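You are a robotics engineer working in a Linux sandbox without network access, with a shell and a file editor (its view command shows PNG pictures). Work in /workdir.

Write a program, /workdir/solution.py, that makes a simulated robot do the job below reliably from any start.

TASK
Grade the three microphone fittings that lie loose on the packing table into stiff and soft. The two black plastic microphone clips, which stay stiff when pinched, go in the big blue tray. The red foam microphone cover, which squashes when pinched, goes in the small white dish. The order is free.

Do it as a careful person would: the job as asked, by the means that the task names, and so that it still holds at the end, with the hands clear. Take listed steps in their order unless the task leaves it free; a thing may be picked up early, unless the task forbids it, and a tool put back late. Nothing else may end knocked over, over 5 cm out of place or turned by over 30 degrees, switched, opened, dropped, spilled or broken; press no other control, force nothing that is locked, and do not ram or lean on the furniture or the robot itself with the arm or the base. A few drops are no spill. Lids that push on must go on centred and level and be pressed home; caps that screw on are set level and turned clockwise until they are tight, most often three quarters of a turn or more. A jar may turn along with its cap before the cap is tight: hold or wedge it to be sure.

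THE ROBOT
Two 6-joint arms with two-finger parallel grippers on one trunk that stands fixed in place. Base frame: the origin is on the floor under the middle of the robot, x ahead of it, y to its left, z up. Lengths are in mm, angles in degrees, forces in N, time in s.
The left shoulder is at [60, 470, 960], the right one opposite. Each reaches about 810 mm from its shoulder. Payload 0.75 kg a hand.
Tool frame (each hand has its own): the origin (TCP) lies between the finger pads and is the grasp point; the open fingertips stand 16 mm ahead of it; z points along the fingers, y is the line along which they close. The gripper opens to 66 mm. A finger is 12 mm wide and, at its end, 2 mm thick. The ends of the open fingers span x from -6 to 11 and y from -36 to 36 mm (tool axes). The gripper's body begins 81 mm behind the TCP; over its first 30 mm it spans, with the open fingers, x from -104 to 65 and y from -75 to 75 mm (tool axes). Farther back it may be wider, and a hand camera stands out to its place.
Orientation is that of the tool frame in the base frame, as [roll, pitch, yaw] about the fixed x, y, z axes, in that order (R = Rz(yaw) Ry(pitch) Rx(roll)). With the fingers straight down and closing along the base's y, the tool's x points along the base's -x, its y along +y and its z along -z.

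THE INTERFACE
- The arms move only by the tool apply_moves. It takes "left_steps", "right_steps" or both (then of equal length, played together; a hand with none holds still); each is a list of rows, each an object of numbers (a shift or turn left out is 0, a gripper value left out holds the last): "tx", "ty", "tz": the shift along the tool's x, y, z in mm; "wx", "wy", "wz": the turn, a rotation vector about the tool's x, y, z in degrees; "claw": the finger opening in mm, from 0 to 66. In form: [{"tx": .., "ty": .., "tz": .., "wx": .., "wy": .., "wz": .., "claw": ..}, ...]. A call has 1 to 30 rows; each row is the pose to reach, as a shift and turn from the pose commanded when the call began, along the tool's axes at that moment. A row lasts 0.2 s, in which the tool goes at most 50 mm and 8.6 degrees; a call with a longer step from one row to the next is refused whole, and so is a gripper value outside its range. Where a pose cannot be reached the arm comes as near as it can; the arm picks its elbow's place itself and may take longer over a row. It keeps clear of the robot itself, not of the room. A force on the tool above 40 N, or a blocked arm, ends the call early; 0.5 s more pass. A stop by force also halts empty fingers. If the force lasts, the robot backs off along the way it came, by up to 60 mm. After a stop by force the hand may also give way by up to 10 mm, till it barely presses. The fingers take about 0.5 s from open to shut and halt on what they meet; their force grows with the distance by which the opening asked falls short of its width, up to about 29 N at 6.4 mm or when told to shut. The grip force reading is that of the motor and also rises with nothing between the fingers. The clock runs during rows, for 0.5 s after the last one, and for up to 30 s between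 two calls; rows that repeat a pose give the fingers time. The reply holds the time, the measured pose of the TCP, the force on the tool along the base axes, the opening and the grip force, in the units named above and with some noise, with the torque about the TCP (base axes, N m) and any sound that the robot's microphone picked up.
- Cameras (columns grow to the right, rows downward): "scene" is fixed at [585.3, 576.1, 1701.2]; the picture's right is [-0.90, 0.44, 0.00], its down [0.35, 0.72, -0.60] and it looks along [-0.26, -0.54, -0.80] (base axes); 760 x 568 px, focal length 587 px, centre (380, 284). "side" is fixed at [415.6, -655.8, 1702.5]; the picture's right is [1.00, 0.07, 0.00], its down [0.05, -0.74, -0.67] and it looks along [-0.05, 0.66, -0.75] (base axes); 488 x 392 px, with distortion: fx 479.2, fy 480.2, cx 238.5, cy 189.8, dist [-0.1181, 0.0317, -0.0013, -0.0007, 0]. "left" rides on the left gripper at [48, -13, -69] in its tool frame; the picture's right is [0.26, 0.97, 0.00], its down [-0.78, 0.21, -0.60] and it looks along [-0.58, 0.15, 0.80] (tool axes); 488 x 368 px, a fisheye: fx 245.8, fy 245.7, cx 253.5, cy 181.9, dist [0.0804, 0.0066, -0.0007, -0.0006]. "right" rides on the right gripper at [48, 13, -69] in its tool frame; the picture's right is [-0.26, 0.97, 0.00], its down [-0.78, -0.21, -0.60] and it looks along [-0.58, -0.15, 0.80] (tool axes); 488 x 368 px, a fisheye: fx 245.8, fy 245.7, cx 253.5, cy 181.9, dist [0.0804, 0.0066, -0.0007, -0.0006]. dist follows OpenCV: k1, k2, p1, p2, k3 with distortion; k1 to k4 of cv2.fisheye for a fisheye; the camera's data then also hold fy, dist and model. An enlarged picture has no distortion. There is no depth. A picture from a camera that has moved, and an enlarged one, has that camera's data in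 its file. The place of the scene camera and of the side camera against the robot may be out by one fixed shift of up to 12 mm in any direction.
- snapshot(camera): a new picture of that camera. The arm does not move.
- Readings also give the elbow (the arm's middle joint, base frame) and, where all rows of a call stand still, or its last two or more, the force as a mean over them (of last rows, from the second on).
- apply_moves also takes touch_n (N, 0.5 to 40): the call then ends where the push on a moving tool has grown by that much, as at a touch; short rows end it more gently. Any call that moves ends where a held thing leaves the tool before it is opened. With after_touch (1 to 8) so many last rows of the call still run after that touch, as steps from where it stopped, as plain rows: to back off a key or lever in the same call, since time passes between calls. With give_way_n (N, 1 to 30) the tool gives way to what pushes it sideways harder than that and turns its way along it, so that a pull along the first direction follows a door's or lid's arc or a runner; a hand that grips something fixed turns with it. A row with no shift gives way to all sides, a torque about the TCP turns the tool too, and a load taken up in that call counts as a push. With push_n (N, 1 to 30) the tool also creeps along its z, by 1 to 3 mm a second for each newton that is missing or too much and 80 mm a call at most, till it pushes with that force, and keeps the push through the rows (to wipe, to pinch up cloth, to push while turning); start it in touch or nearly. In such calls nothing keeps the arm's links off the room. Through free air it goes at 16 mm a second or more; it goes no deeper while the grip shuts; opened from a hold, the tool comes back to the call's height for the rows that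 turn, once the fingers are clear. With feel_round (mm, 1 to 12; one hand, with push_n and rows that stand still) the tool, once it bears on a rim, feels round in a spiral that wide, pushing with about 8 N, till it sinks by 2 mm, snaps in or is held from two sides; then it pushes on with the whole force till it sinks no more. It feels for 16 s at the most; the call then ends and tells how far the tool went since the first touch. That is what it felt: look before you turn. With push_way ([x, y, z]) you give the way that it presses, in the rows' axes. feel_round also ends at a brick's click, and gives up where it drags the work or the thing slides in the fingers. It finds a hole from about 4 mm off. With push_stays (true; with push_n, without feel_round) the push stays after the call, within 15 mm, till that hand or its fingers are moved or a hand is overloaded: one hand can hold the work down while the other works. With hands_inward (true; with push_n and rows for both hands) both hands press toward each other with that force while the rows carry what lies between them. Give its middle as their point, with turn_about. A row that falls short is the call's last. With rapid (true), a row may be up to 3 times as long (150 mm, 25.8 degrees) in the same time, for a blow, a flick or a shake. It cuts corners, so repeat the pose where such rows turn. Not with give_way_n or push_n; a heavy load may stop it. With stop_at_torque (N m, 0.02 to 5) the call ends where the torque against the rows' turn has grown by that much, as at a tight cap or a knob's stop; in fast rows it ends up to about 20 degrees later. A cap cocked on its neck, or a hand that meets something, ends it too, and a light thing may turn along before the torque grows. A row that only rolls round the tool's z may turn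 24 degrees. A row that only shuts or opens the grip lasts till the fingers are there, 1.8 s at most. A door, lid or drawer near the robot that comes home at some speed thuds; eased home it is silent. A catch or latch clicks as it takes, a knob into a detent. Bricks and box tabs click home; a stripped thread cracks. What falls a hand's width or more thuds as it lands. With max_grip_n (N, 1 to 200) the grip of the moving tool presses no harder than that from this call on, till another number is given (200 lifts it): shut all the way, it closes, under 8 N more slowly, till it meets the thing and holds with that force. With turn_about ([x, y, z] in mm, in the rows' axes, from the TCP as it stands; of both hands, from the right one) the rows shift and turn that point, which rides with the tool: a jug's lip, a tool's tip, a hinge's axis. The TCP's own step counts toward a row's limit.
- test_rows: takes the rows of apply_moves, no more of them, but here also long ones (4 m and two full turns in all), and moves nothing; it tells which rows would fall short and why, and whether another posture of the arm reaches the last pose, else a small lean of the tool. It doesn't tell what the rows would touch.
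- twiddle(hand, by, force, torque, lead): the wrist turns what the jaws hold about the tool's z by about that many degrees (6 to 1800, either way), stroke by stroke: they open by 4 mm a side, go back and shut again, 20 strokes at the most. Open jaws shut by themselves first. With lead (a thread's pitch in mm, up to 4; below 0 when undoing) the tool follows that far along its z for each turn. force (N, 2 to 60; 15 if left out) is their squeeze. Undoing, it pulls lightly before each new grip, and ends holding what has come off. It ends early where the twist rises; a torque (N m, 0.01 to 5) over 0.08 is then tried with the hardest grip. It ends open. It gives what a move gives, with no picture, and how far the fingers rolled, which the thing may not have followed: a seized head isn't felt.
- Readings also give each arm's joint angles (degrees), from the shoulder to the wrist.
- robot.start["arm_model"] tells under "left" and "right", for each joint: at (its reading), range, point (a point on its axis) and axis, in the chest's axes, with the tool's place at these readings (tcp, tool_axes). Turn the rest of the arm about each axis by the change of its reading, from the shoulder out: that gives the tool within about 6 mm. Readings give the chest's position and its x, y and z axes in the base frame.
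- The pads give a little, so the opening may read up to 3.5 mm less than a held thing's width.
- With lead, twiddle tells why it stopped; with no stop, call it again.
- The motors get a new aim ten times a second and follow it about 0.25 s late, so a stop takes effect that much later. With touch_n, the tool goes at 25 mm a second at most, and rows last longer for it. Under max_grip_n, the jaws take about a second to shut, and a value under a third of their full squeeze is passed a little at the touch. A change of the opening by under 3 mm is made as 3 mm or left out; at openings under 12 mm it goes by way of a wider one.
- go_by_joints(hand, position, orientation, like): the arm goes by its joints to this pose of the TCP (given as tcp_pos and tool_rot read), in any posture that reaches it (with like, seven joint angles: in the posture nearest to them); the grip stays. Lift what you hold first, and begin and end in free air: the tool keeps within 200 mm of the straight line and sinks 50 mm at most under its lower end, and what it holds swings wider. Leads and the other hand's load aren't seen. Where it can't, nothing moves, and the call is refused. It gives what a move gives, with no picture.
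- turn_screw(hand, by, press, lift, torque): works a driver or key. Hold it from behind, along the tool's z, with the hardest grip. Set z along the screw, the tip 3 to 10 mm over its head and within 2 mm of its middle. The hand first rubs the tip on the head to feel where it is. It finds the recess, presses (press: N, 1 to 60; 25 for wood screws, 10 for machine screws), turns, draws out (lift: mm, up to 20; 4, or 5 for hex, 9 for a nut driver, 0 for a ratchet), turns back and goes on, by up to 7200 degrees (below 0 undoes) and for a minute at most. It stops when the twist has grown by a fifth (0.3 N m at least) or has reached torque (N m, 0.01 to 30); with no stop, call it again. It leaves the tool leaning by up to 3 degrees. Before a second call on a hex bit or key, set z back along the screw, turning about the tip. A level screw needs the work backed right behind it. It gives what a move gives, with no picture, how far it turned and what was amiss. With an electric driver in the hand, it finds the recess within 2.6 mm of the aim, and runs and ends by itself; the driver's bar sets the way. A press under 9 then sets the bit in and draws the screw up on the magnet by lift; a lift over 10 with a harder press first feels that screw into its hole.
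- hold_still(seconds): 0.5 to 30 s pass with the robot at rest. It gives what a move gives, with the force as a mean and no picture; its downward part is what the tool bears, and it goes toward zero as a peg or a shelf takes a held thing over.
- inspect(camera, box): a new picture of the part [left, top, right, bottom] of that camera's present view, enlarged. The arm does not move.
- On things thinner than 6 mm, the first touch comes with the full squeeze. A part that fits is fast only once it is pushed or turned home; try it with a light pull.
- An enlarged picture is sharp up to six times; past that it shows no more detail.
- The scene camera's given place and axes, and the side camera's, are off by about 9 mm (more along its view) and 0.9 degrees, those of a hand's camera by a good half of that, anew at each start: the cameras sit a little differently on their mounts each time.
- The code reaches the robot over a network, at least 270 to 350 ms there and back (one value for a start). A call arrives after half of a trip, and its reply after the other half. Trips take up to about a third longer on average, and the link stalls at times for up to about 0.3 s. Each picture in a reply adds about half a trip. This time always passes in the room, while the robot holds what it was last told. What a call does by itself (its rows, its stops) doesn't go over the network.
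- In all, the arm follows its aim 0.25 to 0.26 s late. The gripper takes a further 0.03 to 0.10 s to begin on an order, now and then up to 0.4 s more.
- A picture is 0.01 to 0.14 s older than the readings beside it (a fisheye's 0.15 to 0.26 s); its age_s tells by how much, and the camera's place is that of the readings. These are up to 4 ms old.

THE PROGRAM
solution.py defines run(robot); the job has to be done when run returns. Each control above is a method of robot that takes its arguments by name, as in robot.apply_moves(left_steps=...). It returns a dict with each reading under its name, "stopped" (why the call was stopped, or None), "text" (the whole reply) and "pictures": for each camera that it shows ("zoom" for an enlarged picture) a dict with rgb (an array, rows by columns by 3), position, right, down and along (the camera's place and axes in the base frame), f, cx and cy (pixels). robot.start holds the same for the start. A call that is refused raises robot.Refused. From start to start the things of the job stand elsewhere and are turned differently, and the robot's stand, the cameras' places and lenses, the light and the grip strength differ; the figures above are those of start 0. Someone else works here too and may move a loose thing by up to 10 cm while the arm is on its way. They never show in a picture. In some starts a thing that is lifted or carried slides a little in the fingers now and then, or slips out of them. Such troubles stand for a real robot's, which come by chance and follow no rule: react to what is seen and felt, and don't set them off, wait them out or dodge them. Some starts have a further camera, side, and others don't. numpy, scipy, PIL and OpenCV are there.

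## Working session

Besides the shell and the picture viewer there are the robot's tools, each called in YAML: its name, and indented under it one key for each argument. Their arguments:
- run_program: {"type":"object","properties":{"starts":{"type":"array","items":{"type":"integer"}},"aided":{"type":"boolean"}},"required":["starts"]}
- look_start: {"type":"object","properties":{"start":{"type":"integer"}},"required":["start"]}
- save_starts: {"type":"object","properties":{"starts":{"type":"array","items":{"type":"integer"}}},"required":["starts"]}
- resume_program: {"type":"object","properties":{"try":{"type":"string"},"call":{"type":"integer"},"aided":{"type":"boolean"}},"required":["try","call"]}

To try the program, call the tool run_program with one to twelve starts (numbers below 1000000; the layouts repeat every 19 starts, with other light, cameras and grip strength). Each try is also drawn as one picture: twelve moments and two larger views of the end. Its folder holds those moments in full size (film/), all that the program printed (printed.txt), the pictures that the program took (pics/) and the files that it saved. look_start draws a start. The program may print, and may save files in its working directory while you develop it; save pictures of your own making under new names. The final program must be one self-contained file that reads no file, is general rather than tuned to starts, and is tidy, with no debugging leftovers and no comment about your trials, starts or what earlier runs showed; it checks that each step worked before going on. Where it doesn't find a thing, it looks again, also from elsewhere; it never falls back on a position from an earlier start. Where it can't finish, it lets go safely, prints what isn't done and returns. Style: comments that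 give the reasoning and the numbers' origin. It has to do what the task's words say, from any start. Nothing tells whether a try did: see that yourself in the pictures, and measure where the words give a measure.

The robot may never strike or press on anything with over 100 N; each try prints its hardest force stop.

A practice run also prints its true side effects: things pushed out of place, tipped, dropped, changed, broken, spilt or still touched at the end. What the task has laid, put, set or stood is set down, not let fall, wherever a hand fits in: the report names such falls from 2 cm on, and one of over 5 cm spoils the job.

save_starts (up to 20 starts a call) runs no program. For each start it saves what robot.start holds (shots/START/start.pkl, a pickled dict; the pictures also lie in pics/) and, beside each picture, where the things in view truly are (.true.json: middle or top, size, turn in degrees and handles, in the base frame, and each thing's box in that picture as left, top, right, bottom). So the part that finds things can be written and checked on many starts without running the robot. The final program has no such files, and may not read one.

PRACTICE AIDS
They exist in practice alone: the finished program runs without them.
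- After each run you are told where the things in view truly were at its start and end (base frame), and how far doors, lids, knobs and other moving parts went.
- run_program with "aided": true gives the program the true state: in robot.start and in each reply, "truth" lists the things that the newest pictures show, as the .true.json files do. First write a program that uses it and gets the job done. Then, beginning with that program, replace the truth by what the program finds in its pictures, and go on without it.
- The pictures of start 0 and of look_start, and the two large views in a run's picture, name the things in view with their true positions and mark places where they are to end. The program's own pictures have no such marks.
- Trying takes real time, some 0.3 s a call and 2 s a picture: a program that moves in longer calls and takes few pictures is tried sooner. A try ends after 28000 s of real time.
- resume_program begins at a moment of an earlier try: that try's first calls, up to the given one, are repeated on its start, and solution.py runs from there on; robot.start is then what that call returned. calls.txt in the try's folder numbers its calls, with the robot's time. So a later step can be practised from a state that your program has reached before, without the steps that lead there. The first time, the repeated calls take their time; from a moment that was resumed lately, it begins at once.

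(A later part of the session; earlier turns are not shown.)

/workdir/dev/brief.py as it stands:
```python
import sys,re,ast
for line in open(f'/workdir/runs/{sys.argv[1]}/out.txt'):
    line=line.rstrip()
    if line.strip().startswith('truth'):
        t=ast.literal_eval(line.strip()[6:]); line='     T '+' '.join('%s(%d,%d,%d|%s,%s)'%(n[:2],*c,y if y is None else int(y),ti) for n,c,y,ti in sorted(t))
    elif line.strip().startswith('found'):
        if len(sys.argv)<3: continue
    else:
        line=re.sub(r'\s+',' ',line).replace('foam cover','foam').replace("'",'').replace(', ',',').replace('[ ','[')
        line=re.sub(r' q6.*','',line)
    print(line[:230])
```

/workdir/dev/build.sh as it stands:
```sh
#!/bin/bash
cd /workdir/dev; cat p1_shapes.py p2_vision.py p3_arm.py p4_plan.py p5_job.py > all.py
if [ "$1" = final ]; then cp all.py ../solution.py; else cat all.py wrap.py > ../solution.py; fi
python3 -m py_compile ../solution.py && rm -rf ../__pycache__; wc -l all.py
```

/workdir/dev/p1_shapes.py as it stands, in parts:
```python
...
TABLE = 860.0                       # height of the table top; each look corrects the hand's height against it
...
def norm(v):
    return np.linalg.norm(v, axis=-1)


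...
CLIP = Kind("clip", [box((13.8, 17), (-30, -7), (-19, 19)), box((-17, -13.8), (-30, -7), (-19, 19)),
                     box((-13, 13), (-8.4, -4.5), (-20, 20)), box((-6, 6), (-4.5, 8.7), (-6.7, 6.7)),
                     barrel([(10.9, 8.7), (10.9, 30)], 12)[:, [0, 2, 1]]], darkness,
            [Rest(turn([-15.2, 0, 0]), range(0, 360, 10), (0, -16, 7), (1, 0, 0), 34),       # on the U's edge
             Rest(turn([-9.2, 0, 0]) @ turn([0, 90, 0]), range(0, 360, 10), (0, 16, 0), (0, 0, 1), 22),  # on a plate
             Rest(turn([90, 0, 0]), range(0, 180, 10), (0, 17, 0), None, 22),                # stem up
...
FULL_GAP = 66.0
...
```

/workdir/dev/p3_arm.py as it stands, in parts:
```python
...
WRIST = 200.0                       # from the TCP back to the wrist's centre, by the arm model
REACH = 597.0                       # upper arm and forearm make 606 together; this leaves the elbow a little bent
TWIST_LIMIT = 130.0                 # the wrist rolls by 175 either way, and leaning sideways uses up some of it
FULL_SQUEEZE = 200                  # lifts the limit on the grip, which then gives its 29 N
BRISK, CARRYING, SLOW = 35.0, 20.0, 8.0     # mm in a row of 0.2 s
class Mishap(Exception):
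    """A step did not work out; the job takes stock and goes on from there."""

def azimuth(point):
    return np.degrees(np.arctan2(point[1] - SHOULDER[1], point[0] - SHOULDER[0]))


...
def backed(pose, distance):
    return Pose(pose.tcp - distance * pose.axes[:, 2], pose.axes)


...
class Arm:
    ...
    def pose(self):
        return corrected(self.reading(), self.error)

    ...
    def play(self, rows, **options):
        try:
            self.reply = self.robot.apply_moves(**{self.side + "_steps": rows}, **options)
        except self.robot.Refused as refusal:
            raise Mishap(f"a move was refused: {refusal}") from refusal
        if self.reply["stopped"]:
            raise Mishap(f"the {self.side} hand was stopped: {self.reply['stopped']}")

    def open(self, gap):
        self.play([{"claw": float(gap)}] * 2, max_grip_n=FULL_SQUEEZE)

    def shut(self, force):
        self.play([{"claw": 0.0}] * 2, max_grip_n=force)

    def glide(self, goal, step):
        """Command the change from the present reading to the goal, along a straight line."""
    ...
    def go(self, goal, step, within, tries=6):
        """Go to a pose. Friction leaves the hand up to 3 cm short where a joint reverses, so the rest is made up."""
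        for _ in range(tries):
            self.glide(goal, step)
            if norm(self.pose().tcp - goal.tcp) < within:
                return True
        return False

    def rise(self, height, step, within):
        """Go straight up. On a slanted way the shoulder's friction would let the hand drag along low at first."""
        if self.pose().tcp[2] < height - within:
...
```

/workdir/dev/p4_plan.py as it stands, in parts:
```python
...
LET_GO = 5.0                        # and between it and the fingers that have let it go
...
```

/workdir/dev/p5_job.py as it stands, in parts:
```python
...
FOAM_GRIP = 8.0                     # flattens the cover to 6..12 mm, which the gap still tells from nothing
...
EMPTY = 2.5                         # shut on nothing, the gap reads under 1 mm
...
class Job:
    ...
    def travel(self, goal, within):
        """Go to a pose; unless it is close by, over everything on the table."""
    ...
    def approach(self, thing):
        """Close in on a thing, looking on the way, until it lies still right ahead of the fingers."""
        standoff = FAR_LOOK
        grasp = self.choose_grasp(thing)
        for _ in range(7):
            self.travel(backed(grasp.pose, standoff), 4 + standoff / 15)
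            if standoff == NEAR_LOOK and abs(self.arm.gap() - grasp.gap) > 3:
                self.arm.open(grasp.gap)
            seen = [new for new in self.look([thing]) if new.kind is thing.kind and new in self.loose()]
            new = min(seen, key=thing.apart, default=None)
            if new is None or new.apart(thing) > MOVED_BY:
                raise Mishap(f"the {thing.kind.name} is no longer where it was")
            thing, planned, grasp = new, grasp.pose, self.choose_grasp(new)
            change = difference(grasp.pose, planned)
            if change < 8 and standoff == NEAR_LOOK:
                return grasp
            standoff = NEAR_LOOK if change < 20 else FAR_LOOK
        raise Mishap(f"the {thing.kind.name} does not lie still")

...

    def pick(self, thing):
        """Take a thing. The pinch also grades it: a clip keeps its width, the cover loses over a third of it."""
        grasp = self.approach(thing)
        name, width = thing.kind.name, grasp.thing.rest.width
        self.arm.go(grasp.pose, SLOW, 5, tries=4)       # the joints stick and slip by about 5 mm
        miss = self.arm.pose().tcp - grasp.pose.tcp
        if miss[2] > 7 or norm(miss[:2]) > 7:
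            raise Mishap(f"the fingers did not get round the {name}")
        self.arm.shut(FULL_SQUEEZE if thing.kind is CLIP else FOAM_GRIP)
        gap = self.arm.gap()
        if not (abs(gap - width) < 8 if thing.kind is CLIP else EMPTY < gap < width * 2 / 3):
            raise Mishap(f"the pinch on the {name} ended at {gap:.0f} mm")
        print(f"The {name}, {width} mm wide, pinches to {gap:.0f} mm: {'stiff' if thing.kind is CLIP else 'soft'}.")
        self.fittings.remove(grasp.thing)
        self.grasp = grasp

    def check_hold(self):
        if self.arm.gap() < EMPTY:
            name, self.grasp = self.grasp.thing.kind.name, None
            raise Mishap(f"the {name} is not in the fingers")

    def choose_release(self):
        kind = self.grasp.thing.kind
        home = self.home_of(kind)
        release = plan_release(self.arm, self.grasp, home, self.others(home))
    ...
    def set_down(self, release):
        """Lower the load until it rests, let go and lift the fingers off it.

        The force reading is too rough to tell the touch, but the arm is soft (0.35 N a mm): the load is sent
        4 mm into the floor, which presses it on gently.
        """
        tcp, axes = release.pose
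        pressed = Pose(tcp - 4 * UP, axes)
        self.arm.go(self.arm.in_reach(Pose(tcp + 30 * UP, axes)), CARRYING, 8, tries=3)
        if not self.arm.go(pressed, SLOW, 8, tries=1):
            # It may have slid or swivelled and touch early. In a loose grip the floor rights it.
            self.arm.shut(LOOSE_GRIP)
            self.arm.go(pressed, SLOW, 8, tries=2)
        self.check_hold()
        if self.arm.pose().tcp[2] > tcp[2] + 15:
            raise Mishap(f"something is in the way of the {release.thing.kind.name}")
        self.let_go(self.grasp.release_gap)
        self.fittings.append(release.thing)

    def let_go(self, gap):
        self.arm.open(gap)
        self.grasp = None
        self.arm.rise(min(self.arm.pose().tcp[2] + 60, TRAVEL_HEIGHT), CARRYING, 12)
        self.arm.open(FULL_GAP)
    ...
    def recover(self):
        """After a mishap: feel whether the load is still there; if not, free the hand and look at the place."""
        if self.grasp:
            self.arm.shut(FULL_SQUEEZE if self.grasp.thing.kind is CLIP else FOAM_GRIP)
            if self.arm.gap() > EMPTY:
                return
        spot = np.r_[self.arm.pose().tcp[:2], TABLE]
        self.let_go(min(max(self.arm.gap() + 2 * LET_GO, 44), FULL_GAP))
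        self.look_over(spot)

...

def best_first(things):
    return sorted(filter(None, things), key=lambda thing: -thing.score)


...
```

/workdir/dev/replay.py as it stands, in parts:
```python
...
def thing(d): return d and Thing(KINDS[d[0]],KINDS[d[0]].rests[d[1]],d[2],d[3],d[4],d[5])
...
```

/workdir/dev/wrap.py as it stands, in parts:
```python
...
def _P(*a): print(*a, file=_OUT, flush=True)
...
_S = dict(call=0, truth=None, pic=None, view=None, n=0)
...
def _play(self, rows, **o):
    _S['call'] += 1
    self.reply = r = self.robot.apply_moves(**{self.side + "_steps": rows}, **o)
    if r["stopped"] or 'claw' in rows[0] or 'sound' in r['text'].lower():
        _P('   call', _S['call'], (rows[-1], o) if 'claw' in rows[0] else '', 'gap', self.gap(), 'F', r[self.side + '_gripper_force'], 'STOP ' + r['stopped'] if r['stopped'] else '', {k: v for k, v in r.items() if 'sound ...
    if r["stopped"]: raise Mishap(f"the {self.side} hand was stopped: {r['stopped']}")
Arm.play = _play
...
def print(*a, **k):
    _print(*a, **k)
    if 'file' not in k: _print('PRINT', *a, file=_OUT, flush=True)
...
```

run_program:
  starts: [16,11,22,24,29,34]
  aided: true

```text
start 16: the program ran to its end; ended at 190 s after 93 calls; force stops 0; side effects: none; picture: runs/009_start16/film.png
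truly, at the start (base frame, mm): microphone clip middle [445.0, 77.0, 878.0], turned -62.0 degrees; outgoing mail tray top [470.0, -110.0, 863.0], turned 90.0 degrees; microphone clip middle [536.0, 82.0, 878.0], turned -108.0 degrees; foam windscreen middle [420.0, 220.0, 895.0]; pick dish top [420.0, 360.0, 863.0], turned 90.0 degrees; outgoing mail tray middle [470.0, -110.0, 885.0], turned 90.0 degrees; pick dish middle [420.0, 360.0, 867.0], turned 90.0 degrees; rubber stamp middle [415.0, -330.0, 896.0], turned -90.0 degrees; postal scale tare key middle [657.0, 80.0, 893.0], slid to -0.0 (shut 0.0, open 3.0); postal scale power key middle [657.0, 240.0, 893.0], slid to -0.0 (shut 0.0, open 3.0)
truly, at the end (base frame, mm): microphone clip middle [507.0, -39.0, 881.0], turned 8.0 degrees; outgoing mail tray top [470.0, -110.0, 863.0], turned 90.0 degrees; microphone clip middle [427.0, -36.0, 881.0], turned -144.0 degrees; foam windscreen middle [420.0, 362.0, 898.0]; pick dish top [420.0, 360.0, 863.0], turned 90.0 degrees; rubber stamp middle [415.0, -430.0, 896.0], turned -90.0 degrees; rubber stamp middle [415.0, -330.0, 896.0], turned -90.0 degrees; print transfer middle [385.0, 700.0, 860.0], its own corners [[335.0, 765.0, 860.0], [335.0, 635.0, 860.0], [435.0, 635.0, 860.0], [435.0, 765.0, 860.0]], 100% lying open; pick dish middle [420.0, 360.0, 867.0], turned 90.0 degrees; sealer timer knob middle [556.0, 628.0, 885.0], turned to 0.0 degrees (shut 0.0, open 270.0); ink pad middle [585.0, -360.0, 868.0], turned -90.0 degrees; sealer arm middle [714.0, 610.0, 992.0], turned to -0.0 degrees (shut 0.0, open 22.0)
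truly, parts that move: postal scale tare key slides from 0 (shut) to 3 (open) mm: -0 at the start, -0 to -0 on the way, -0 at the end; postal scale power key slides from 0 (shut) to 3 (open) mm: -0 at the start, -0 to -0 on the way, -0 at the end; sealer arm turns from 0 (shut) to 22 (open) degrees: -0 at the start, -0 to -0 on the way, -0 at the end; postage print key slides from 0 (shut) to 3 (open) mm: -0 at the start, -0 to -0 on the way, -0 at the end; sealer timer knob turns from 0 (shut) to 270 (open) degrees: 0 at the start, 0 to 0 on the way, 0 at the end; scale pan slides from 0 (shut) to 10 (open) mm: 0.6 at the start, 0.6 to 0.6 on the way, 0.6 at the end
The foam cover, 60 mm wide, pinches to 6 mm: soft.
The clip, 34 mm wide, pinches to 33 mm: stiff.
The clip, 34 mm wide, pinches to 33 mm: stiff.
Done: 1 of 1 foam cover(s) in the white dish.
Done: 2 of 2 clip(s) in the blue tray.

start 11: the program ran to its end; ended at 181 s after 93 calls; force stops 0; side effects: none; picture: runs/009_start11/film.png
truly, at the start (base frame, mm): microphone clip middle [442.0, 98.0, 878.0], turned -73.0 degrees; outgoing mail tray top [520.0, -160.0, 863.0], turned 90.0 degrees; microphone clip middle [574.0, 46.0, 878.0], turned 3.0 degrees; foam windscreen middle [470.0, 170.0, 895.0]; pick dish top [470.0, 310.0, 863.0], turned 90.0 degrees; pick dish middle [470.0, 310.0, 867.0], turned 90.0 degrees; outgoing mail tray middle [520.0, -160.0, 885.0], turned 90.0 degrees; rubber stamp middle [465.0, -380.0, 896.0], turned -90.0 degrees; postal scale power key middle [707.0, 190.0, 893.0], slid to -0.0 (shut 0.0, open 3.0)
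truly, at the end (base frame, mm): microphone clip middle [487.0, -105.0, 881.0], turned -146.0 degrees; outgoing mail tray top [519.0, -159.0, 863.0], turned 90.0 degrees; microphone clip middle [527.0, -61.0, 881.0], turned 19.0 degrees; foam windscreen middle [473.0, 308.0, 898.0]; pick dish top [470.0, 310.0, 863.0], turned 90.0 degrees; rubber stamp middle [465.0, -480.0, 896.0], turned -90.0 degrees; rubber stamp middle [465.0, -380.0, 896.0], turned -90.0 degrees; print transfer middle [435.0, 650.0, 860.0], its own corners [[385.0, 715.0, 860.0], [385.0, 585.0, 860.0], [485.0, 585.0, 860.0], [485.0, 715.0, 860.0]], 100% lying open; pick dish middle [470.0, 310.0, 867.0], turned 90.0 degrees; sealer timer knob middle [606.0, 578.0, 885.0], turned to 0.0 degrees (shut 0.0, open 270.0); ink pad middle [635.0, -410.0, 868.0], turned -90.0 degrees; outgoing mail tray middle [519.0, -159.0, 885.0], turned 90.0 degrees
truly, parts that move: postal scale power key slides from 0 (shut) to 3 (open) mm: -0 at the start, -0 to -0 on the way, -0 at the end; sealer timer knob turns from 0 (shut) to 270 (open) degrees: 0 at the start, 0 to 0 on the way, 0 at the end; postal scale tare key slides from 0 (shut) to 3 (open) mm: -0 at the start, -0 to -0 on the way, -0 at the end; postage print key slides from 0 (shut) to 3 (open) mm: -0 at the start, -0 to -0 on the way, -0 at the end; sealer arm turns from 0 (shut) to 22 (open) degrees: -0 at the start, -0 to -0 on the way, -0 at the end; scale pan slides from 0 (shut) to 10 (open) mm: 0.6 at the start, 0.6 to 0.6 on the way, 0.6 at the end
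The foam cover, 60 mm wide, pinches to 8 mm: soft.
The clip, 34 mm wide, pinches to 33 mm: stiff.
The clip, 34 mm wide, pinches to 33 mm: stiff.
Done: 1 of 1 foam cover(s) in the white dish.
Done: 2 of 2 clip(s) in the blue tray.

start 22: the program ran to its end; ended at 155 s after 79 calls; force stops 0; side effects: none; picture: runs/009_start22/film.png
truly, at the start (base frame, mm): microphone clip middle [392.0, 131.0, 878.0], turned -129.0 degrees; outgoing mail tray top [470.0, -110.0, 863.0], turned 90.0 degrees; microphone clip middle [507.0, 187.0, 878.0], turned 159.0 degrees; foam windscreen middle [420.0, 220.0, 895.0]; pick dish top [420.0, 360.0, 863.0], turned 90.0 degrees; pick dish middle [420.0, 360.0, 867.0], turned 90.0 degrees; rubber stamp middle [415.0, -430.0, 896.0], turned -90.0 degrees; rubber stamp middle [415.0, -330.0, 896.0], turned -90.0 degrees; postal scale power key middle [657.0, 240.0, 893.0], slid to -0.0 (shut 0.0, open 3.0); ink pad middle [585.0, -360.0, 868.0], turned -90.0 degrees; sealer timer knob middle [556.0, 628.0, 885.0], turned to 0.0 degrees (shut 0.0, open 270.0); print transfer middle [385.0, 700.0, 860.0], its own corners [[335.0, 765.0, 860.0], [335.0, 635.0, 860.0], [435.0, 635.0, 860.0], [435.0, 765.0, 860.0]], 100% lying open; postal scale tare key middle [657.0, 80.0, 893.0], slid to -0.0 (shut 0.0, open 3.0)
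truly, at the end (base frame, mm): microphone clip middle [484.0, -32.0, 881.0], turned -174.0 degrees; outgoing mail tray top [470.0, -109.0, 863.0], turned 90.0 degrees; microphone clip middle [427.0, -34.0, 881.0], turned -147.0 degrees; foam windscreen middle [424.0, 366.0, 898.0]; pick dish top [420.0, 360.0, 863.0], turned 90.0 degrees; rubber stamp middle [415.0, -430.0, 896.0], turned -90.0 degrees; rubber stamp middle [415.0, -330.0, 896.0], turned -90.0 degrees; pick dish middle [420.0, 360.0, 867.0], turned 90.0 degrees; print transfer middle [385.0, 700.0, 860.0], its own corners [[335.0, 765.0, 860.0], [335.0, 635.0, 860.0], [435.0, 635.0, 860.0], [435.0, 765.0, 860.0]], 100% lying open; sealer timer knob middle [556.0, 628.0, 885.0], turned to 0.0 degrees (shut 0.0, open 270.0); ink pad middle [585.0, -360.0, 868.0], turned -90.0 degrees; sealer arm middle [714.0, 610.0, 992.0], turned to -0.0 degrees (shut 0.0, open 22.0)
truly, parts that move: postal scale power key slides from 0 (shut) to 3 (open) mm: -0 at the start, -0 to -0 on the way, -0 at the end; sealer timer knob turns from 0 (shut) to 270 (open) degrees: 0 at the start, 0 to 0 on the way, 0 at the end; postal scale tare key slides from 0 (shut) to 3 (open) mm: -0 at the start, -0 to -0 on the way, -0 at the end; sealer arm turns from 0 (shut) to 22 (open) degrees: -0 at the start, -0 to -0 on the way, -0 at the end; postage print key slides from 0 (shut) to 3 (open) mm: -0 at the start, -0 to -0 on the way, -0 at the end; scale pan slides from 0 (shut) to 10 (open) mm: 0.6 at the start, 0.6 to 0.6 on the way, 0.6 at the end
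The foam cover, 60 mm wide, pinches to 13 mm: soft.
The clip, 34 mm wide, pinches to 33 mm: stiff.
The clip, 34 mm wide, pinches to 34 mm: stiff.
Done: 1 of 1 foam cover(s) in the white dish.
Done: 2 of 2 clip(s) in the blue tray.

start 24: the program ran to its end; ended at 189 s after 104 calls; force stops 4, the hardest at 40 N; side effects: none; picture: runs/009_start24/film.png
truly, at the start (base frame, mm): microphone clip middle [465.0, 65.0, 878.0], turned 80.0 degrees; outgoing mail tray top [470.0, -160.0, 863.0], turned 90.0 degrees; microphone clip middle [547.0, 111.0, 878.0], turned 113.0 degrees; foam windscreen middle [420.0, 170.0, 895.0]; pick dish top [420.0, 310.0, 863.0], turned 90.0 degrees; pick dish middle [420.0, 310.0, 867.0], turned 90.0 degrees; outgoing mail tray middle [470.0, -160.0, 885.0], turned 90.0 degrees; postal scale power key middle [657.0, 190.0, 893.0], slid to -0.0 (shut 0.0, open 3.0); rubber stamp middle [415.0, -380.0, 896.0], turned -90.0 degrees; postal scale tare key middle [657.0, 30.0, 893.0], slid to -0.0 (shut 0.0, open 3.0)
truly, at the end (base frame, mm): microphone clip middle [495.0, -73.0, 881.0], turned 37.0 degrees; outgoing mail tray top [470.0, -160.0, 863.0], turned 90.0 degrees; microphone clip middle [420.0, -75.0, 881.0], turned 36.0 degrees; foam windscreen middle [428.0, 306.0, 898.0]; pick dish top [420.0, 310.0, 863.0], turned 90.0 degrees; rubber stamp middle [415.0, -480.0, 896.0], turned -90.0 degrees; rubber stamp middle [415.0, -380.0, 896.0], turned -90.0 degrees; print transfer middle [385.0, 650.0, 860.0], its own corners [[335.0, 715.0, 860.0], [335.0, 585.0, 860.0], [435.0, 585.0, 860.0], [435.0, 715.0, 860.0]], 100% lying open; sealer timer knob middle [556.0, 578.0, 885.0],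 turned to 0.0 degrees (shut 0.0, open 270.0); pick dish middle [420.0, 310.0, 867.0], turned 90.0 degrees; ink pad middle [585.0, -410.0, 868.0], turned -90.0 degrees; outgoing mail tray middle [470.0, -160.0, 885.0], turned 90.0 degrees; sealer arm middle [714.0, 560.0, 992.0], turned to -0.0 degrees (shut 0.0, open 22.0)
truly, parts that move: postal scale power key slides from 0 (shut) to 3 (open) mm: -0 at the start, -0 to -0 on the way, -0 at the end; postal scale tare key slides from 0 (shut) to 3 (open) mm: -0 at the start, -0 to -0 on the way, -0 at the end; sealer timer knob turns from 0 (shut) to 270 (open) degrees: 0 at the start, 0 to 0 on the way, 0 at the end; sealer arm turns from 0 (shut) to 22 (open) degrees: -0 at the start, -0 to -0 on the way, -0 at the end; postage print key slides from 0 (shut) to 3 (open) mm: -0 at the start, -0 to -0 on the way, -0 at the end; scale pan slides from 0 (shut) to 10 (open) mm: 0.6 at the start, 0.6 to 0.6 on the way, 0.6 at the end
The foam cover, 60 mm wide, pinches to 5 mm: soft.
The clip, 34 mm wide, pinches to 33 mm: stiff.
Trying again, as the left hand was stopped: stopped in row 4 (left hand): the force on the tool passed its limit at 40 N (the readings are from after the stop); the commanded pose is now the measured one.
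Trying again, as the left hand was stopped: stopped in row 4 (left hand): the force on the tool passed its limit at 40 N (the readings are from after the stop); the commanded pose is now the measured one.
The clip, 34 mm wide, pinches to 33 mm: stiff.
Trying again, as the left hand was stopped: stopped in row 4 (left hand): the force on the tool passed its limit at 40 N (the readings are from after the stop); the commanded pose is now the measured one.
Trying again, as the left hand was stopped: stopped in row 2 (left hand): the force on the tool passed its limit at 40 N (the readings are from after the stop); the commanded pose is now the measured one.
Done: 1 of 1 foam cover(s) in the white dish.
Done: 2 of 2 clip(s) in the blue tray.

start 29: the program ran to its end; ended at 168 s after 84 calls; force stops 0; side effects: none; picture: runs/009_start29/film.png
truly, at the start (base frame, mm): microphone clip middle [328.0, 127.0, 878.0], turned -11.0 degrees; outgoing mail tray top [470.0, -160.0, 863.0], turned 90.0 degrees; microphone clip middle [571.0, 115.0, 878.0], turned 90.0 degrees; foam windscreen middle [420.0, 170.0, 895.0]; pick dish top [420.0, 310.0, 863.0], turned 90.0 degrees; pick dish middle [420.0, 310.0, 867.0], turned 90.0 degrees; outgoing mail tray middle [470.0, -160.0, 885.0], turned 90.0 degrees; postal scale power key middle [657.0, 190.0, 893.0], slid to -0.0 (shut 0.0, open 3.0); rubber stamp middle [415.0, -380.0, 896.0], turned -90.0 degrees; postal scale tare key middle [657.0, 30.0, 893.0], slid to -0.0 (shut 0.0, open 3.0)
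truly, at the end (base frame, mm): microphone clip middle [486.0, -77.0, 881.0], turned 29.0 degrees; outgoing mail tray top [470.0, -160.0, 863.0], turned 90.0 degrees; microphone clip middle [410.0, -80.0, 881.0], turned 28.0 degrees; foam windscreen middle [426.0, 309.0, 898.0]; pick dish top [420.0, 310.0, 863.0], turned 90.0 degrees; rubber stamp middle [415.0, -480.0, 896.0], turned -90.0 degrees; rubber stamp middle [415.0, -380.0, 896.0], turned -90.0 degrees; print transfer middle [385.0, 650.0, 860.0], its own corners [[335.0, 715.0, 860.0], [335.0, 585.0, 860.0], [435.0, 585.0, 860.0], [435.0, 715.0, 860.0]], 100% lying open; sealer timer knob middle [556.0, 578.0, 885.0], turned to 0.0 degrees (shut 0.0, open 270.0); pick dish middle [420.0, 310.0, 867.0], turned 90.0 degrees; ink pad middle [585.0, -410.0, 868.0], turned -90.0 degrees; outgoing mail tray middle [470.0, -160.0, 885.0], turned 90.0 degrees; sealer arm middle [714.0, 560.0, 992.0], turned to -0.0 degrees (shut 0.0, open 22.0)
truly, parts that move: postal scale power key slides from 0 (shut) to 3 (open) mm: -0 at the start, -0 to -0 on the way, -0 at the end; postal scale tare key slides from 0 (shut) to 3 (open) mm: -0 at the start, -0 to -0 on the way, -0 at the end; sealer timer knob turns from 0 (shut) to 270 (open) degrees: 0 at the start, 0 to 0 on the way, 0 at the end; sealer arm turns from 0 (shut) to 22 (open) degrees: -0 at the start, -0 to -0 on the way, -0 at the end; postage print key slides from 0 (shut) to 3 (open) mm: -0 at the start, -0 to -0 on the way, -0 at the end; scale pan slides from 0 (shut) to 10 (open) mm: 0.6 at the start, 0.6 to 0.6 on the way, 0.6 at the end
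The foam cover, 60 mm wide, pinches to 6 mm: soft.
The clip, 34 mm wide, pinches to 33 mm: stiff.
The clip, 34 mm wide, pinches to 33 mm: stiff.
Done: 1 of 1 foam cover(s) in the white dish.
Done: 2 of 2 clip(s) in the blue tray.

start 34: the program ran to its end; ended at 158 s after 78 calls; force stops 0; side effects: none; picture: runs/009_start34/film.png
truly, at the start (base frame, mm): microphone clip middle [368.0, 43.0, 878.0], turned 28.0 degrees; outgoing mail tray top [470.0, -160.0, 863.0], turned 90.0 degrees; microphone clip middle [500.0, 41.0, 878.0], turned -50.0 degrees; foam windscreen middle [420.0, 170.0, 895.0]; pick dish top [420.0, 310.0, 863.0], turned 90.0 degrees; pick dish middle [420.0, 310.0, 867.0], turned 90.0 degrees; outgoing mail tray middle [470.0, -160.0, 885.0], turned 90.0 degrees; postal scale power key middle [657.0, 190.0, 893.0], slid to -0.0 (shut 0.0, open 3.0); rubber stamp middle [415.0, -380.0, 896.0], turned -90.0 degrees; postal scale tare key middle [657.0, 30.0, 893.0], slid to -0.0 (shut 0.0, open 3.0)
truly, at the end (base frame, mm): microphone clip middle [418.0, -67.0, 881.0], turned 34.0 degrees; outgoing mail tray top [470.0, -160.0, 863.0], turned 90.0 degrees; microphone clip middle [499.0, -91.0, 881.0], turned -159.0 degrees; foam windscreen middle [422.0, 315.0, 898.0]; pick dish top [420.0, 310.0, 863.0], turned 90.0 degrees; rubber stamp middle [415.0, -480.0, 896.0], turned -90.0 degrees; rubber stamp middle [415.0, -380.0, 896.0], turned -90.0 degrees; print transfer middle [385.0, 650.0, 860.0], its own corners [[335.0, 715.0, 860.0], [335.0, 585.0, 860.0], [435.0, 585.0, 860.0], [435.0, 715.0, 860.0]], 100% lying open; sealer timer knob middle [556.0, 578.0, 885.0], turned to 0.0 degrees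 (shut 0.0, open 270.0); pick dish middle [420.0, 310.0, 867.0], turned 90.0 degrees; ink pad middle [585.0, -410.0, 868.0], turned -90.0 degrees; outgoing mail tray middle [470.0, -160.0, 885.0], turned 90.0 degrees; sealer arm middle [714.0, 560.0, 992.0], turned to -0.0 degrees (shut 0.0, open 22.0)
truly, parts that move: postal scale power key slides from 0 (shut) to 3 (open) mm: -0 at the start, -0 to -0 on the way, -0 at the end; postal scale tare key slides from 0 (shut) to 3 (open) mm: -0 at the start, -0 to -0 on the way, -0 at the end; sealer timer knob turns from 0 (shut) to 270 (open) degrees: 0 at the start, 0 to 0 on the way, 0 at the end; sealer arm turns from 0 (shut) to 22 (open) degrees: -0 at the start, -0 to -0 on the way, -0 at the end; postage print key slides from 0 (shut) to 3 (open) mm: -0 at the start, -0 to -0 on the way, -0 at the end; scale pan slides from 0 (shut) to 10 (open) mm: 0.6 at the start, 0.6 to 0.6 on the way, 0.6 at the end
The foam cover, 60 mm wide, pinches to 10 mm: soft.
The clip, 34 mm wide, pinches to 34 mm: stiff.
The clip, 34 mm wide, pinches to 33 mm: stiff.
Done: 1 of 1 foam cover(s) in the white dish.
Done: 2 of 2 clip(s) in the blue tray.
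```

```bash
cd /workdir/runs; python3 /workdir/dev/brief.py 009_start24 | grep -v "^LOOK\|^PRINT Try" | sed -n '/pinches to 33/,$p' | cut -c1-150 | head -90
```

```text
PRINT The clip,34 mm wide,pinches to 33 mm: stiff.
== place call 46
 release [490 -83 910 -30 -20 -56] (clip,0,486.3,-77.4,34,0.0) tilt 12 room 12
 glide 47 [479 71 979 -5 -23 -12] D 554 miss [0.6 0.3 -27.3] 2.4deg F 10 gap 33.2
 glide 48 [479 71 979 -5 -23 -12] D 554 miss [0.6 0.4 -0.4] 0.4deg F 9 gap 33.2
 glide 49 [490 -83 979 -34 -23 -56] D 597 miss [1.1 2.3 29.2] 2.0deg F 36 gap 33.2
 glide 50 [490 -83 979 -34 -23 -56] D 597 miss [0.9 -1.7 5.5] 0.8deg F 6 gap 33.2
     T fo(428,306,898|None,None) mi(485,-86,964|39,34) mi(547,111,878|113,15) ou(470,-160,885|90,0)
 release [502 -72 910 -30 -20 -56] (clip,0,497.7,-66.0,34,0.0) tilt 12 room 12
 glide 52 [502 -72 979 -34 -23 -56] D 595 miss [-3.3 -3.6 -13.8] 1.3deg F 23 gap 33.2
 glide 53 [502 -72 979 -34 -23 -56] D 595 miss [0.6 -0.3 -15.9] 1.2deg F 22 gap 33.2
 glide 54 [502 -72 979 -34 -23 -56] D 595 miss [-0.5 0.8 -7.5] 0.9deg F 9 gap 33.2
== set_down call 54
 glide 55 [502 -72 940 -31 -21 -56] D 594 miss [0.2 0.3 32. ] 2.4deg F 27 gap 33.2
 glide 56 [502 -72 940 -31 -21 -56] D 594 miss [1.9 0.2 8.2] 1.1deg F 5 gap 33.2
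 glide 57 [502 -72 940 -31 -21 -56] D 594 miss [1.2 1.6 -1.6] 0.2deg F 5 gap 33.2
 glide 58 [502 -72 906 -30 -20 -56] D 594 miss [0.4 0.7 0.8] 0.3deg F 34 gap 33.2
 call 59 ({claw: 44.0},{max_grip_n: 200}) gap 44.3 F 0.1 {}
 call 60 gap 44.3 F 0.1 STOP stopped in row 4 (left hand): the force on the tool passed its limit at 40 N (the readings are from after the stop); the 
== recover call 60
 call 61 ({claw: 54.3},{max_grip_n: 200}) gap 54.3 F 0.0 {}
 call 62 gap 54.3 F 0.1 STOP stopped in row 4 (left hand): the force on the tool passed its limit at 40 N (the readings are from after the stop); the 
== recover call 62
 call 63 ({claw: 64.3},{max_grip_n: 200}) gap 64.3 F 0.1 {}
 glide 64 [501 -72 990 -34 -23 -56] D 597 miss [-0.1 1. -32.5] 3.0deg F 10 gap 64.3
 glide 65 [501 -72 990 -34 -23 -56] D 597 miss [0.4 0.8 -0.6] 0.3deg F 13 gap 64.3
 call 66 ({claw: 66.0},{max_grip_n: 200}) gap 64.3 F 0.1 {}
 glide 67 [442 22 1056 -19 -15 -51] D 580 miss [-0.7 -3.6 8.1] 1.5deg F 32 gap 64.3
     T fo(428,306,898|None,None) mi(495,-73,881|37,15) mi(547,111,878|113,15) ou(470,-160,885|90,0) pi(420,310,867|90,0)
== pick call 68
 grasp [568 117 899 9 -22 21] roll 0 twist 56 room 12
 glide 69 [533 104 982 7 -24 21] D 594 miss [-4.1 4.5 20.3] 1.4deg F 10 gap 64.3
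 glide 70 [533 104 982 7 -24 21] D 594 miss [1.2 1.4 -1.9] 0.5deg F 30 gap 64.3
     T fo(428,306,898|None,None) mi(495,-73,881|37,15) mi(547,111,878|113,15) ou(470,-160,885|90,0) pi(420,310,867|90,0)
 grasp [560 122 899 9 -22 21] roll 0 twist 56 room 12
 glide 72 [545 116 936 9 -22 21] D 586 miss [1.7 -3.6 6.1] 0.8deg F 9 gap 64.3
 glide 73 [545 116 936 9 -22 21] D 586 miss [-1.2 0. -7.9] 0.9deg F 2 gap 64.3
 glide 74 [545 116 936 9 -22 21] D 586 miss [-1.3 2. -8.2] 1.1deg F 19 gap 64.3
 glide 75 [545 116 936 9 -22 21] D 586 miss [-0. 1. -7.6] 0.6deg F 19 gap 64.3
 glide 76 [545 116 936 9 -22 21] D 586 miss [0.5 0.8 -4.9] 0.5deg F 12 gap 64.3
 call 77 ({claw: 50.0},{max_grip_n: 200}) gap 50.2 F 0.1 {}
     T fo(428,306,898|None,None) mi(495,-73,881|37,15) mi(547,111,878|113,15) ou(470,-160,885|90,0) pi(420,310,867|90,0)
 grasp [559 122 899 9 -22 21] roll 0 twist 56 room 12
 glide 79 [559 122 899 9 -22 21] D 585 miss [1.2 -2.7 27.6] 2.5deg F 9 gap 50.2
 glide 80 [559 122 899 9 -22 21] D 585 miss [0.9 -0.7 -0.8] 0.4deg F 10 gap 50.2
 call 81 ({claw: 0.0},{max_grip_n: 200}) gap 32.9 F 25.9 {}
PRINT The clip,34 mm wide,pinches to 33 mm: stiff.
== place call 81
 release [420 -83 902 -20 -13 -57] (clip,0,413.8,-73.0,33,0.0) tilt 0 room 12
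 glide 82 [560 122 979 7 -25 22] D 594 miss [-0.5 2.8 -31.6] 3.2deg F 9 gap 32.9
 glide 83 [560 122 979 7 -25 22] D 594 miss [1.2 0.9 -0.2] 0.2deg F 9 gap 32.9
 glide 84 [420 -83 979 -25 -16 -57] D 596 miss [-0.2 2.2 28.3] 2.5deg F 35 gap 32.9
 glide 85 [420 -83 979 -25 -16 -57] D 596 miss [-2.1 -4.4 6.5] 1.2deg F 7 gap 32.9
     T fo(428,306,898|None,None) mi(409,-83,965|36,20) mi(495,-73,881|37,15) ou(470,-160,885|90,0) pi(420,310,867|90,0)
 release [428 -80 902 -20 -13 -56] (clip,0,421.9,-70.4,34,0.0) tilt 0 room 12
 glide 87 [428 -80 979 -25 -17 -56] D 596 miss [-0.7 -1. -2.7] 0.3deg F 11 gap 32.9
== set_down call 87
 glide 88 [428 -80 932 -22 -14 -56] D 596 miss [0.5 0.6 0.7] 0.2deg F 7 gap 32.9
 glide 89 [428 -80 898 -20 -13 -56] D 595 miss [0.5 0.8 1.5] 0.2deg F 20 gap 32.9
 call 90 ({claw: 44.0},{max_grip_n: 200}) gap 44.0 F 0.1 {}
 call 91 gap 44.0 F 0.1 STOP stopped in row 4 (left hand): the force on the tool passed its limit at 40 N (the readings are from after the stop); the 
== recover call 91
 call 92 ({claw: 54.0},{max_grip_n: 200}) gap 54.0 F 0.1 {}
 glide 93 [429 -77 969 -23 -16 -56] D 596 miss [-0.9 1.4 -27.6] 2.7deg F 10 gap 54.0
 call 94 gap 54.0 F 0.0 STOP stopped in row 2 (left hand): the force on the tool passed its limit at 40 N (the readings are from after the stop); the 
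== recover call 94
 call 95 ({claw: 64.0},{max_grip_n: 200}) gap 64.0 F 0.1 {}
 glide 96 [429 -77 990 -26 -17 -56] D 594 miss [0.2 0.7 -22.3] 2.1deg F 37 gap 64.0
 glide 97 [429 -77 990 -26 -17 -56] D 594 miss [0.1 -0.7 -17.4] 1.5deg F 8 gap 64.0
 glide 98 [429 -77 990 -26 -17 -56] D 594 miss [0.2 -0.5 1.5] 0.3deg F 40 gap 64.0
 call 99 ({claw: 66.0},{max_grip_n: 200}) gap 64.0 F 0.0 {}
 glide 100 [386 9 1064 -17 -11 -56] D 576 miss [1.8 -3.2 -7.5] 0.6deg F 31 gap 64.0
     T fo(428,306,898|None,None) mi(420,-75,881|36,15) mi(495,-73,881|37,15) ou(470,-160,885|90,0) pi(420,310,867|90,0)
== check_home call 101
 glide 102 [438 317 1120 2 5 -24] D 558 miss [-3.6 3.9 -2.1] 1.7deg F 11 gap 64.0
     T fo(428,306,898|None,None) mi(420,-75,881|36,15) mi(495,-73,881|37,15) ou(470,-160,885|90,0) pi(420,310,867|90,0)
== finish call 103
 glide 104 [300 520 1130 0 0 0] D 441 miss [0.5 3.4 3.9] 1.7deg F 15 gap 64.0
PRINT Done: 1 of 1 foam(s) in the white dish.
PRINT Done: 2 of 2 clip(s) in the blue tray.
cpu 41
```

```bash
cd /workdir/dev; python3 - <<'EOF'
s=open('p3_arm.py').read()
s=s.replace('''REACH = 597.0                       # upper arm and forearm make 606 together; this leaves the elbow a little bent
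''','''REACH = 592.0                       # of 606; with a straighter elbow, friction alone reads as 40 N and stops a move
''')
s=s.replace('''def azimuth(point):''','''class ForceStop(Mishap):
    """The robot ended a move, as its force reading passed the limit."""


def azimuth(point):''')
s=s.replace('''        if self.reply["stopped"]:
            raise Mishap(f"the {self.side} hand was stopped: {self.reply['stopped']}")
''','''        self.check_reply()

    def check_reply(self):
        reason = self.reply["stopped"]
        if reason:
            raise (ForceStop if "force" in reason else Mishap)(f"the {self.side} hand was {reason}")
''')
s=s.replace('''            self.glide(goal, step)
            if norm''','''            try:
                self.glide(goal, step)
            except ForceStop:       # on the way straight up there is nothing to run into, so that was friction
                way = goal.tcp - self.pose().tcp
                if way[2] < norm(way[:2]):
                    raise
            if norm''')
open('p3_arm.py','w').write(s)

s=open('p5_job.py').read()
s=s.replace("self.travel(backed(grasp.pose, standoff), 4 + standoff / 15)","self.travel(backed(grasp.pose, standoff), 10)")
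old=s[s.index('    def pick(self, thing):'):s.index('    def check_hold')]
s=s.replace(old,'''    def pick(self, thing):
        grasp = self.approach(thing)
        self.arm.go(grasp.pose, SLOW, 5, tries=4)       # the joints stick and slip by about 5 mm
        miss = self.arm.pose().tcp - grasp.pose.tcp
        if miss[2] > 7 or norm(miss[:2]) > 7:
            raise Mishap(f"the fingers did not get round the {thing.kind.name}")
        try:
            self.pinch(grasp)
        except Mishap:
            self.arm.open(grasp.gap)
            raise
        self.fittings.remove(grasp.thing)
        self.grasp = grasp

    def pinch(self, grasp):
        """Shut the fingers, which also grades the thing: a clip keeps its width, the cover loses over a third."""
        kind, width = grasp.thing.kind, grasp.thing.rest.width
        self.arm.shut(grip_for(kind))
        gap = self.arm.gap()
        if not (abs(gap - width) < 8 if kind is CLIP else EMPTY < gap < width * 2 / 3):
            raise Mishap(f"the pinch on the {kind.name} ended at {gap:.0f} mm")
        print(f"The {kind.name}, {width} mm wide, pinches to {gap:.0f} mm: {'stiff' if kind is CLIP else 'soft'}.")

''')
s=s.replace('''        self.let_go(self.grasp.release_gap)
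        self.fittings.append(release.thing)

    def let_go(self, gap):
        self.arm.open(gap)
        self.grasp = None
        self.arm.rise''','''        self.let_go()
        self.fittings.append(release.thing)
        self.lift_off()

    def let_go(self):
        self.arm.open(self.grasp.release_gap)
        self.grasp = None

    def lift_off(self):
        self.arm.rise''')
s=s.replace('''            self.arm.shut(FULL_SQUEEZE if self.grasp.thing.kind is CLIP else FOAM_GRIP)
            if self.arm.gap() > EMPTY:
                return
        spot = np.r_[self.arm.pose().tcp[:2], TABLE]
        self.let_go(min(max(self.arm.gap() + 2 * LET_GO, 44), FULL_GAP))
''','''            self.arm.shut(grip_for(self.grasp.thing.kind))
            if self.arm.gap() > EMPTY:
                return
            self.grasp = None
        spot = np.r_[self.arm.pose().tcp[:2], TABLE]
        self.lift_off()
''')
s=s.replace('''SLOW, 8, tries=2)
            if self.arm.gap() < FULL_GAP - 3:
                self.let_go(FULL_GAP)
            self.travel''','''SLOW, 8, tries=2)
                self.let_go()
            self.travel''')
s=s.replace('''def best_first(things):''','''def grip_for(kind):
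    return FULL_SQUEEZE if kind is CLIP else FOAM_GRIP


def best_first(things):''')
open('p5_job.py','w').write(s)

s=open('wrap.py').read()
s=s.replace('''    if r["stopped"]: raise Mishap(f"the {self.side} hand was stopped: {r['stopped']}")''','''    self.check_reply()''')
s=s.replace("_P('   call', _S['call'],","_P('   call', _S['call'], r['text'][-300:] if r['stopped'] and 'force' not in r['stopped'] else '',")
open('wrap.py','w').write(s)
EOF
./build.sh; cat evalplan.py | head -40; python3 evalplan.py 2>&1 | cut -c1-220 | tail -42
```

```text
1190 all.py
import pickle,json,glob,sys,time
exec(open('all.py').read());exec('def truth'+open('evalfix.py').read().split("def truth")[1].split("if __name__")[0])
class R: pass
for i in range(19):
    T=truth(i);r=R();r.start=pickle.load(open(f'../shots/{i}/start.pkl','rb'));j=Job(r)
    mk=lambda k,t:Thing(k,k.rests[0],*t['centre'][:2],t.get('yaw',0))
    j.tray,j.dish=mk(TRAY,T['tray'][0]),mk(DISH,T['dish'][0]);j.fittings=[mk(FOAM,T['foam'][0])]+[mk(CLIP,t) for t in T['clip'][:2]]
    o=[];t0=time.time()
    for t in list(j.fittings):
        g=j.choose_grasp(t);j.fittings.remove(t);j.grasp=g;rel=j.choose_release()
        rg=room_left(g.pose.tcp+gripper_points(g.gap)@g.pose.axes.T,j.others());rr=room_left(rel.pose.tcp+gripper_points(g.release_gap)@rel.pose.axes.T,j.others())
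        n=to_numbers(g.pose);m=to_numbers(rel.pose)
        o.append('G l%2.0f r%3.0f tw%4.0f rm%2.0f > (%3.0f,%4.0f) l%2.0f t%2.0f tw%3.0f rm%2.0f'%(norm(n[3:5]),turn_vector(g.square.T@g.pose.axes)[0],n[5]-azimuth(n),rg,m[0],m[1],norm(m[3:5]),np.degrees(np.arccos(min(1,(rel.pose.axes@g.square.T)[2,2]))),m[5]-azimuth(m),rr))
        j.fittings.append(rel.thing);j.grasp=None
    print('%2d'%i,' | '.join(o[1:]),'|',o[0][:23],'%.0fs'%(time.time()-t0),np.round(r.start['pictures']['scene']['position']).astype(int))
 0 G l12 r  0 tw  -3 rm12 > (413, -85) l24 t12 tw  3 rm12 | G l12 r  0 tw  50 rm12 > (441, -27) l16 t 4 tw -2 rm12 | G l 0 r  0 tw  30 rm12  2s [ 585  576 1701]
 1 G l 0 r  0 tw   8 rm12 > (481,  42) l 8 t 8 tw-36 rm12 | G l 0 r  0 tw   8 rm12 > (419,  23) l 0 t 0 tw -0 rm12 | G l 0 r  0 tw  30 rm12  2s [ 556 -550 1788]
 2 G l12 r  0 tw -59 rm12 > (478,  -6) l19 t 8 tw-36 rm12 | G l12 r  0 tw  60 rm12 > (416, -33) l12 t 0 tw  1 rm12 | G l 0 r  0 tw  30 rm12  2s [ 648 -526 1584]
 3 G l12 r  0 tw   7 rm12 > (478,  -6) l19 t 8 tw-36 rm12 | G l12 r  0 tw 100 rm12 > (416, -33) l12 t 0 tw  1 rm12 | G l 0 r  0 tw  30 rm12  2s [ 193  777 1523]
 4 G l24 r  0 tw  47 rm12 > (492, -72) l36 t12 tw-21 rm10 | G l32 r -3 tw -70 rm12 > (424, -81) l32 t 0 tw -0 rm12 | G l 0 r  0 tw  30 rm12  2s [ 492  530 1736]
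 5 G l24 r  0 tw  34 rm12 > (492, -77) l36 t12 tw -5 rm12 | G l24 r  0 tw  58 rm12 > (421, -81) l24 t 0 tw  0 rm12 | G l 0 r  0 tw  30 rm12  2s [ 505 -568 1642]
 6 G l20 r  0 tw   1 rm12 > (536, -23) l32 t12 tw -5 rm11 | G l20 r  0 tw  24 rm12 > (467, -29) l20 t 0 tw  0 rm12 | G l 0 r  0 tw  30 rm12  2s [ 468 -428 1734]
 7 G l32 r  0 tw  65 rm12 > (532, -68) l44 t12 tw-20 rm 8 | G l36 r 18 tw  82 rm12 > (470, -74) l32 t 0 tw-15 rm10 | G l 0 r  0 tw  30 rm12  2s [ 569 -564 1644]
 8 G l12 r  0 tw  11 rm12 > (478,  -6) l19 t 8 tw-36 rm12 | G l12 r  0 tw  46 rm12 > (418, -25) l12 t 0 tw -0 rm12 | G l 0 r  0 tw  30 rm12  2s [ 559  578 1709]
 9 G l12 r  0 tw 119 rm12 > (449,-108) l36 t24 tw 15 rm12 | G l34 r 12 tw  80 rm12 > (415, -74) l32 t 0 tw-45 rm12 | G l 0 r  0 tw  30 rm12  3s [ 583 -744 1942]
10 G l24 r  0 tw -48 rm12 > (492, -77) l36 t12 tw -5 rm12 | G l24 r  0 tw  34 rm12 > (421, -81) l24 t 0 tw  0 rm12 | G l 0 r  0 tw  30 rm12  2s [ 398  546 1733]
11 G l32 r  0 tw  63 rm12 > (518,-112) l52 t20 tw 15 rm 8 | G l44 r  0 tw -47 rm12 > (477, -84) l44 t 0 tw-30 rm 7 | G l 0 r  0 tw  30 rm12  4s [ 344 -629 1584]
12 G l12 r  0 tw  39 rm12 > (478,  -6) l19 t 8 tw-36 rm12 | G l12 r  0 tw  77 rm12 > (418, -25) l12 t 0 tw -0 rm12 | G l 0 r  0 tw  30 rm12  2s [ 334  791 1537]
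13 G l24 r  0 tw   2 rm12 > (492, -72) l36 t12 tw-21 rm10 | G l24 r  0 tw  36 rm12 > (421, -77) l24 t 0 tw -0 rm12 | G l 0 r  0 tw  30 rm12  2s [ 684 -370 1738]
14 G l12 r  0 tw  83 rm12 > (478,  -6) l19 t 8 tw-36 rm12 | G l12 r  0 tw -71 rm12 > (418, -25) l12 t 0 tw -0 rm12 | G l 0 r  0 tw  30 rm12  2s [ 645  792 1458]
15 G l24 r  0 tw  -8 rm12 > (492, -77) l36 t12 tw -5 rm12 | G l26 r  9 tw  84 rm10 > (421, -77) l24 t 0 tw -0 rm12 | G l 0 r  0 tw  30 rm12  2s [ 506  656 1630]
16 G l21 r  6 tw  75 rm10 > (479, -31) l28 t12 tw-122 rm12 | G l12 r  0 tw  22 rm12 > (414,  -8) l12 t 0 tw-31 rm10 | G l 0 r  0 tw  30 rm12  2s [ 199 1104 1676]
17 G l12 r  0 tw  49 rm12 > (413, -85) l24 t12 tw  3 rm12 | G l24 r -3 tw -68 rm12 > (443, -28) l24 t 0 tw -2 rm12 | G l 0 r  0 tw  30 rm12  2s [ 578  784 1498]
18 G l12 r  0 tw   5 rm12 > (478,  -6) l19 t 8 tw-36 rm12 | G l12 r  0 tw  70 rm12 > (418, -25) l12 t 0 tw -0 rm12 | G l 0 r  0 tw  30 rm12  2s [ 470  700 1633]
```

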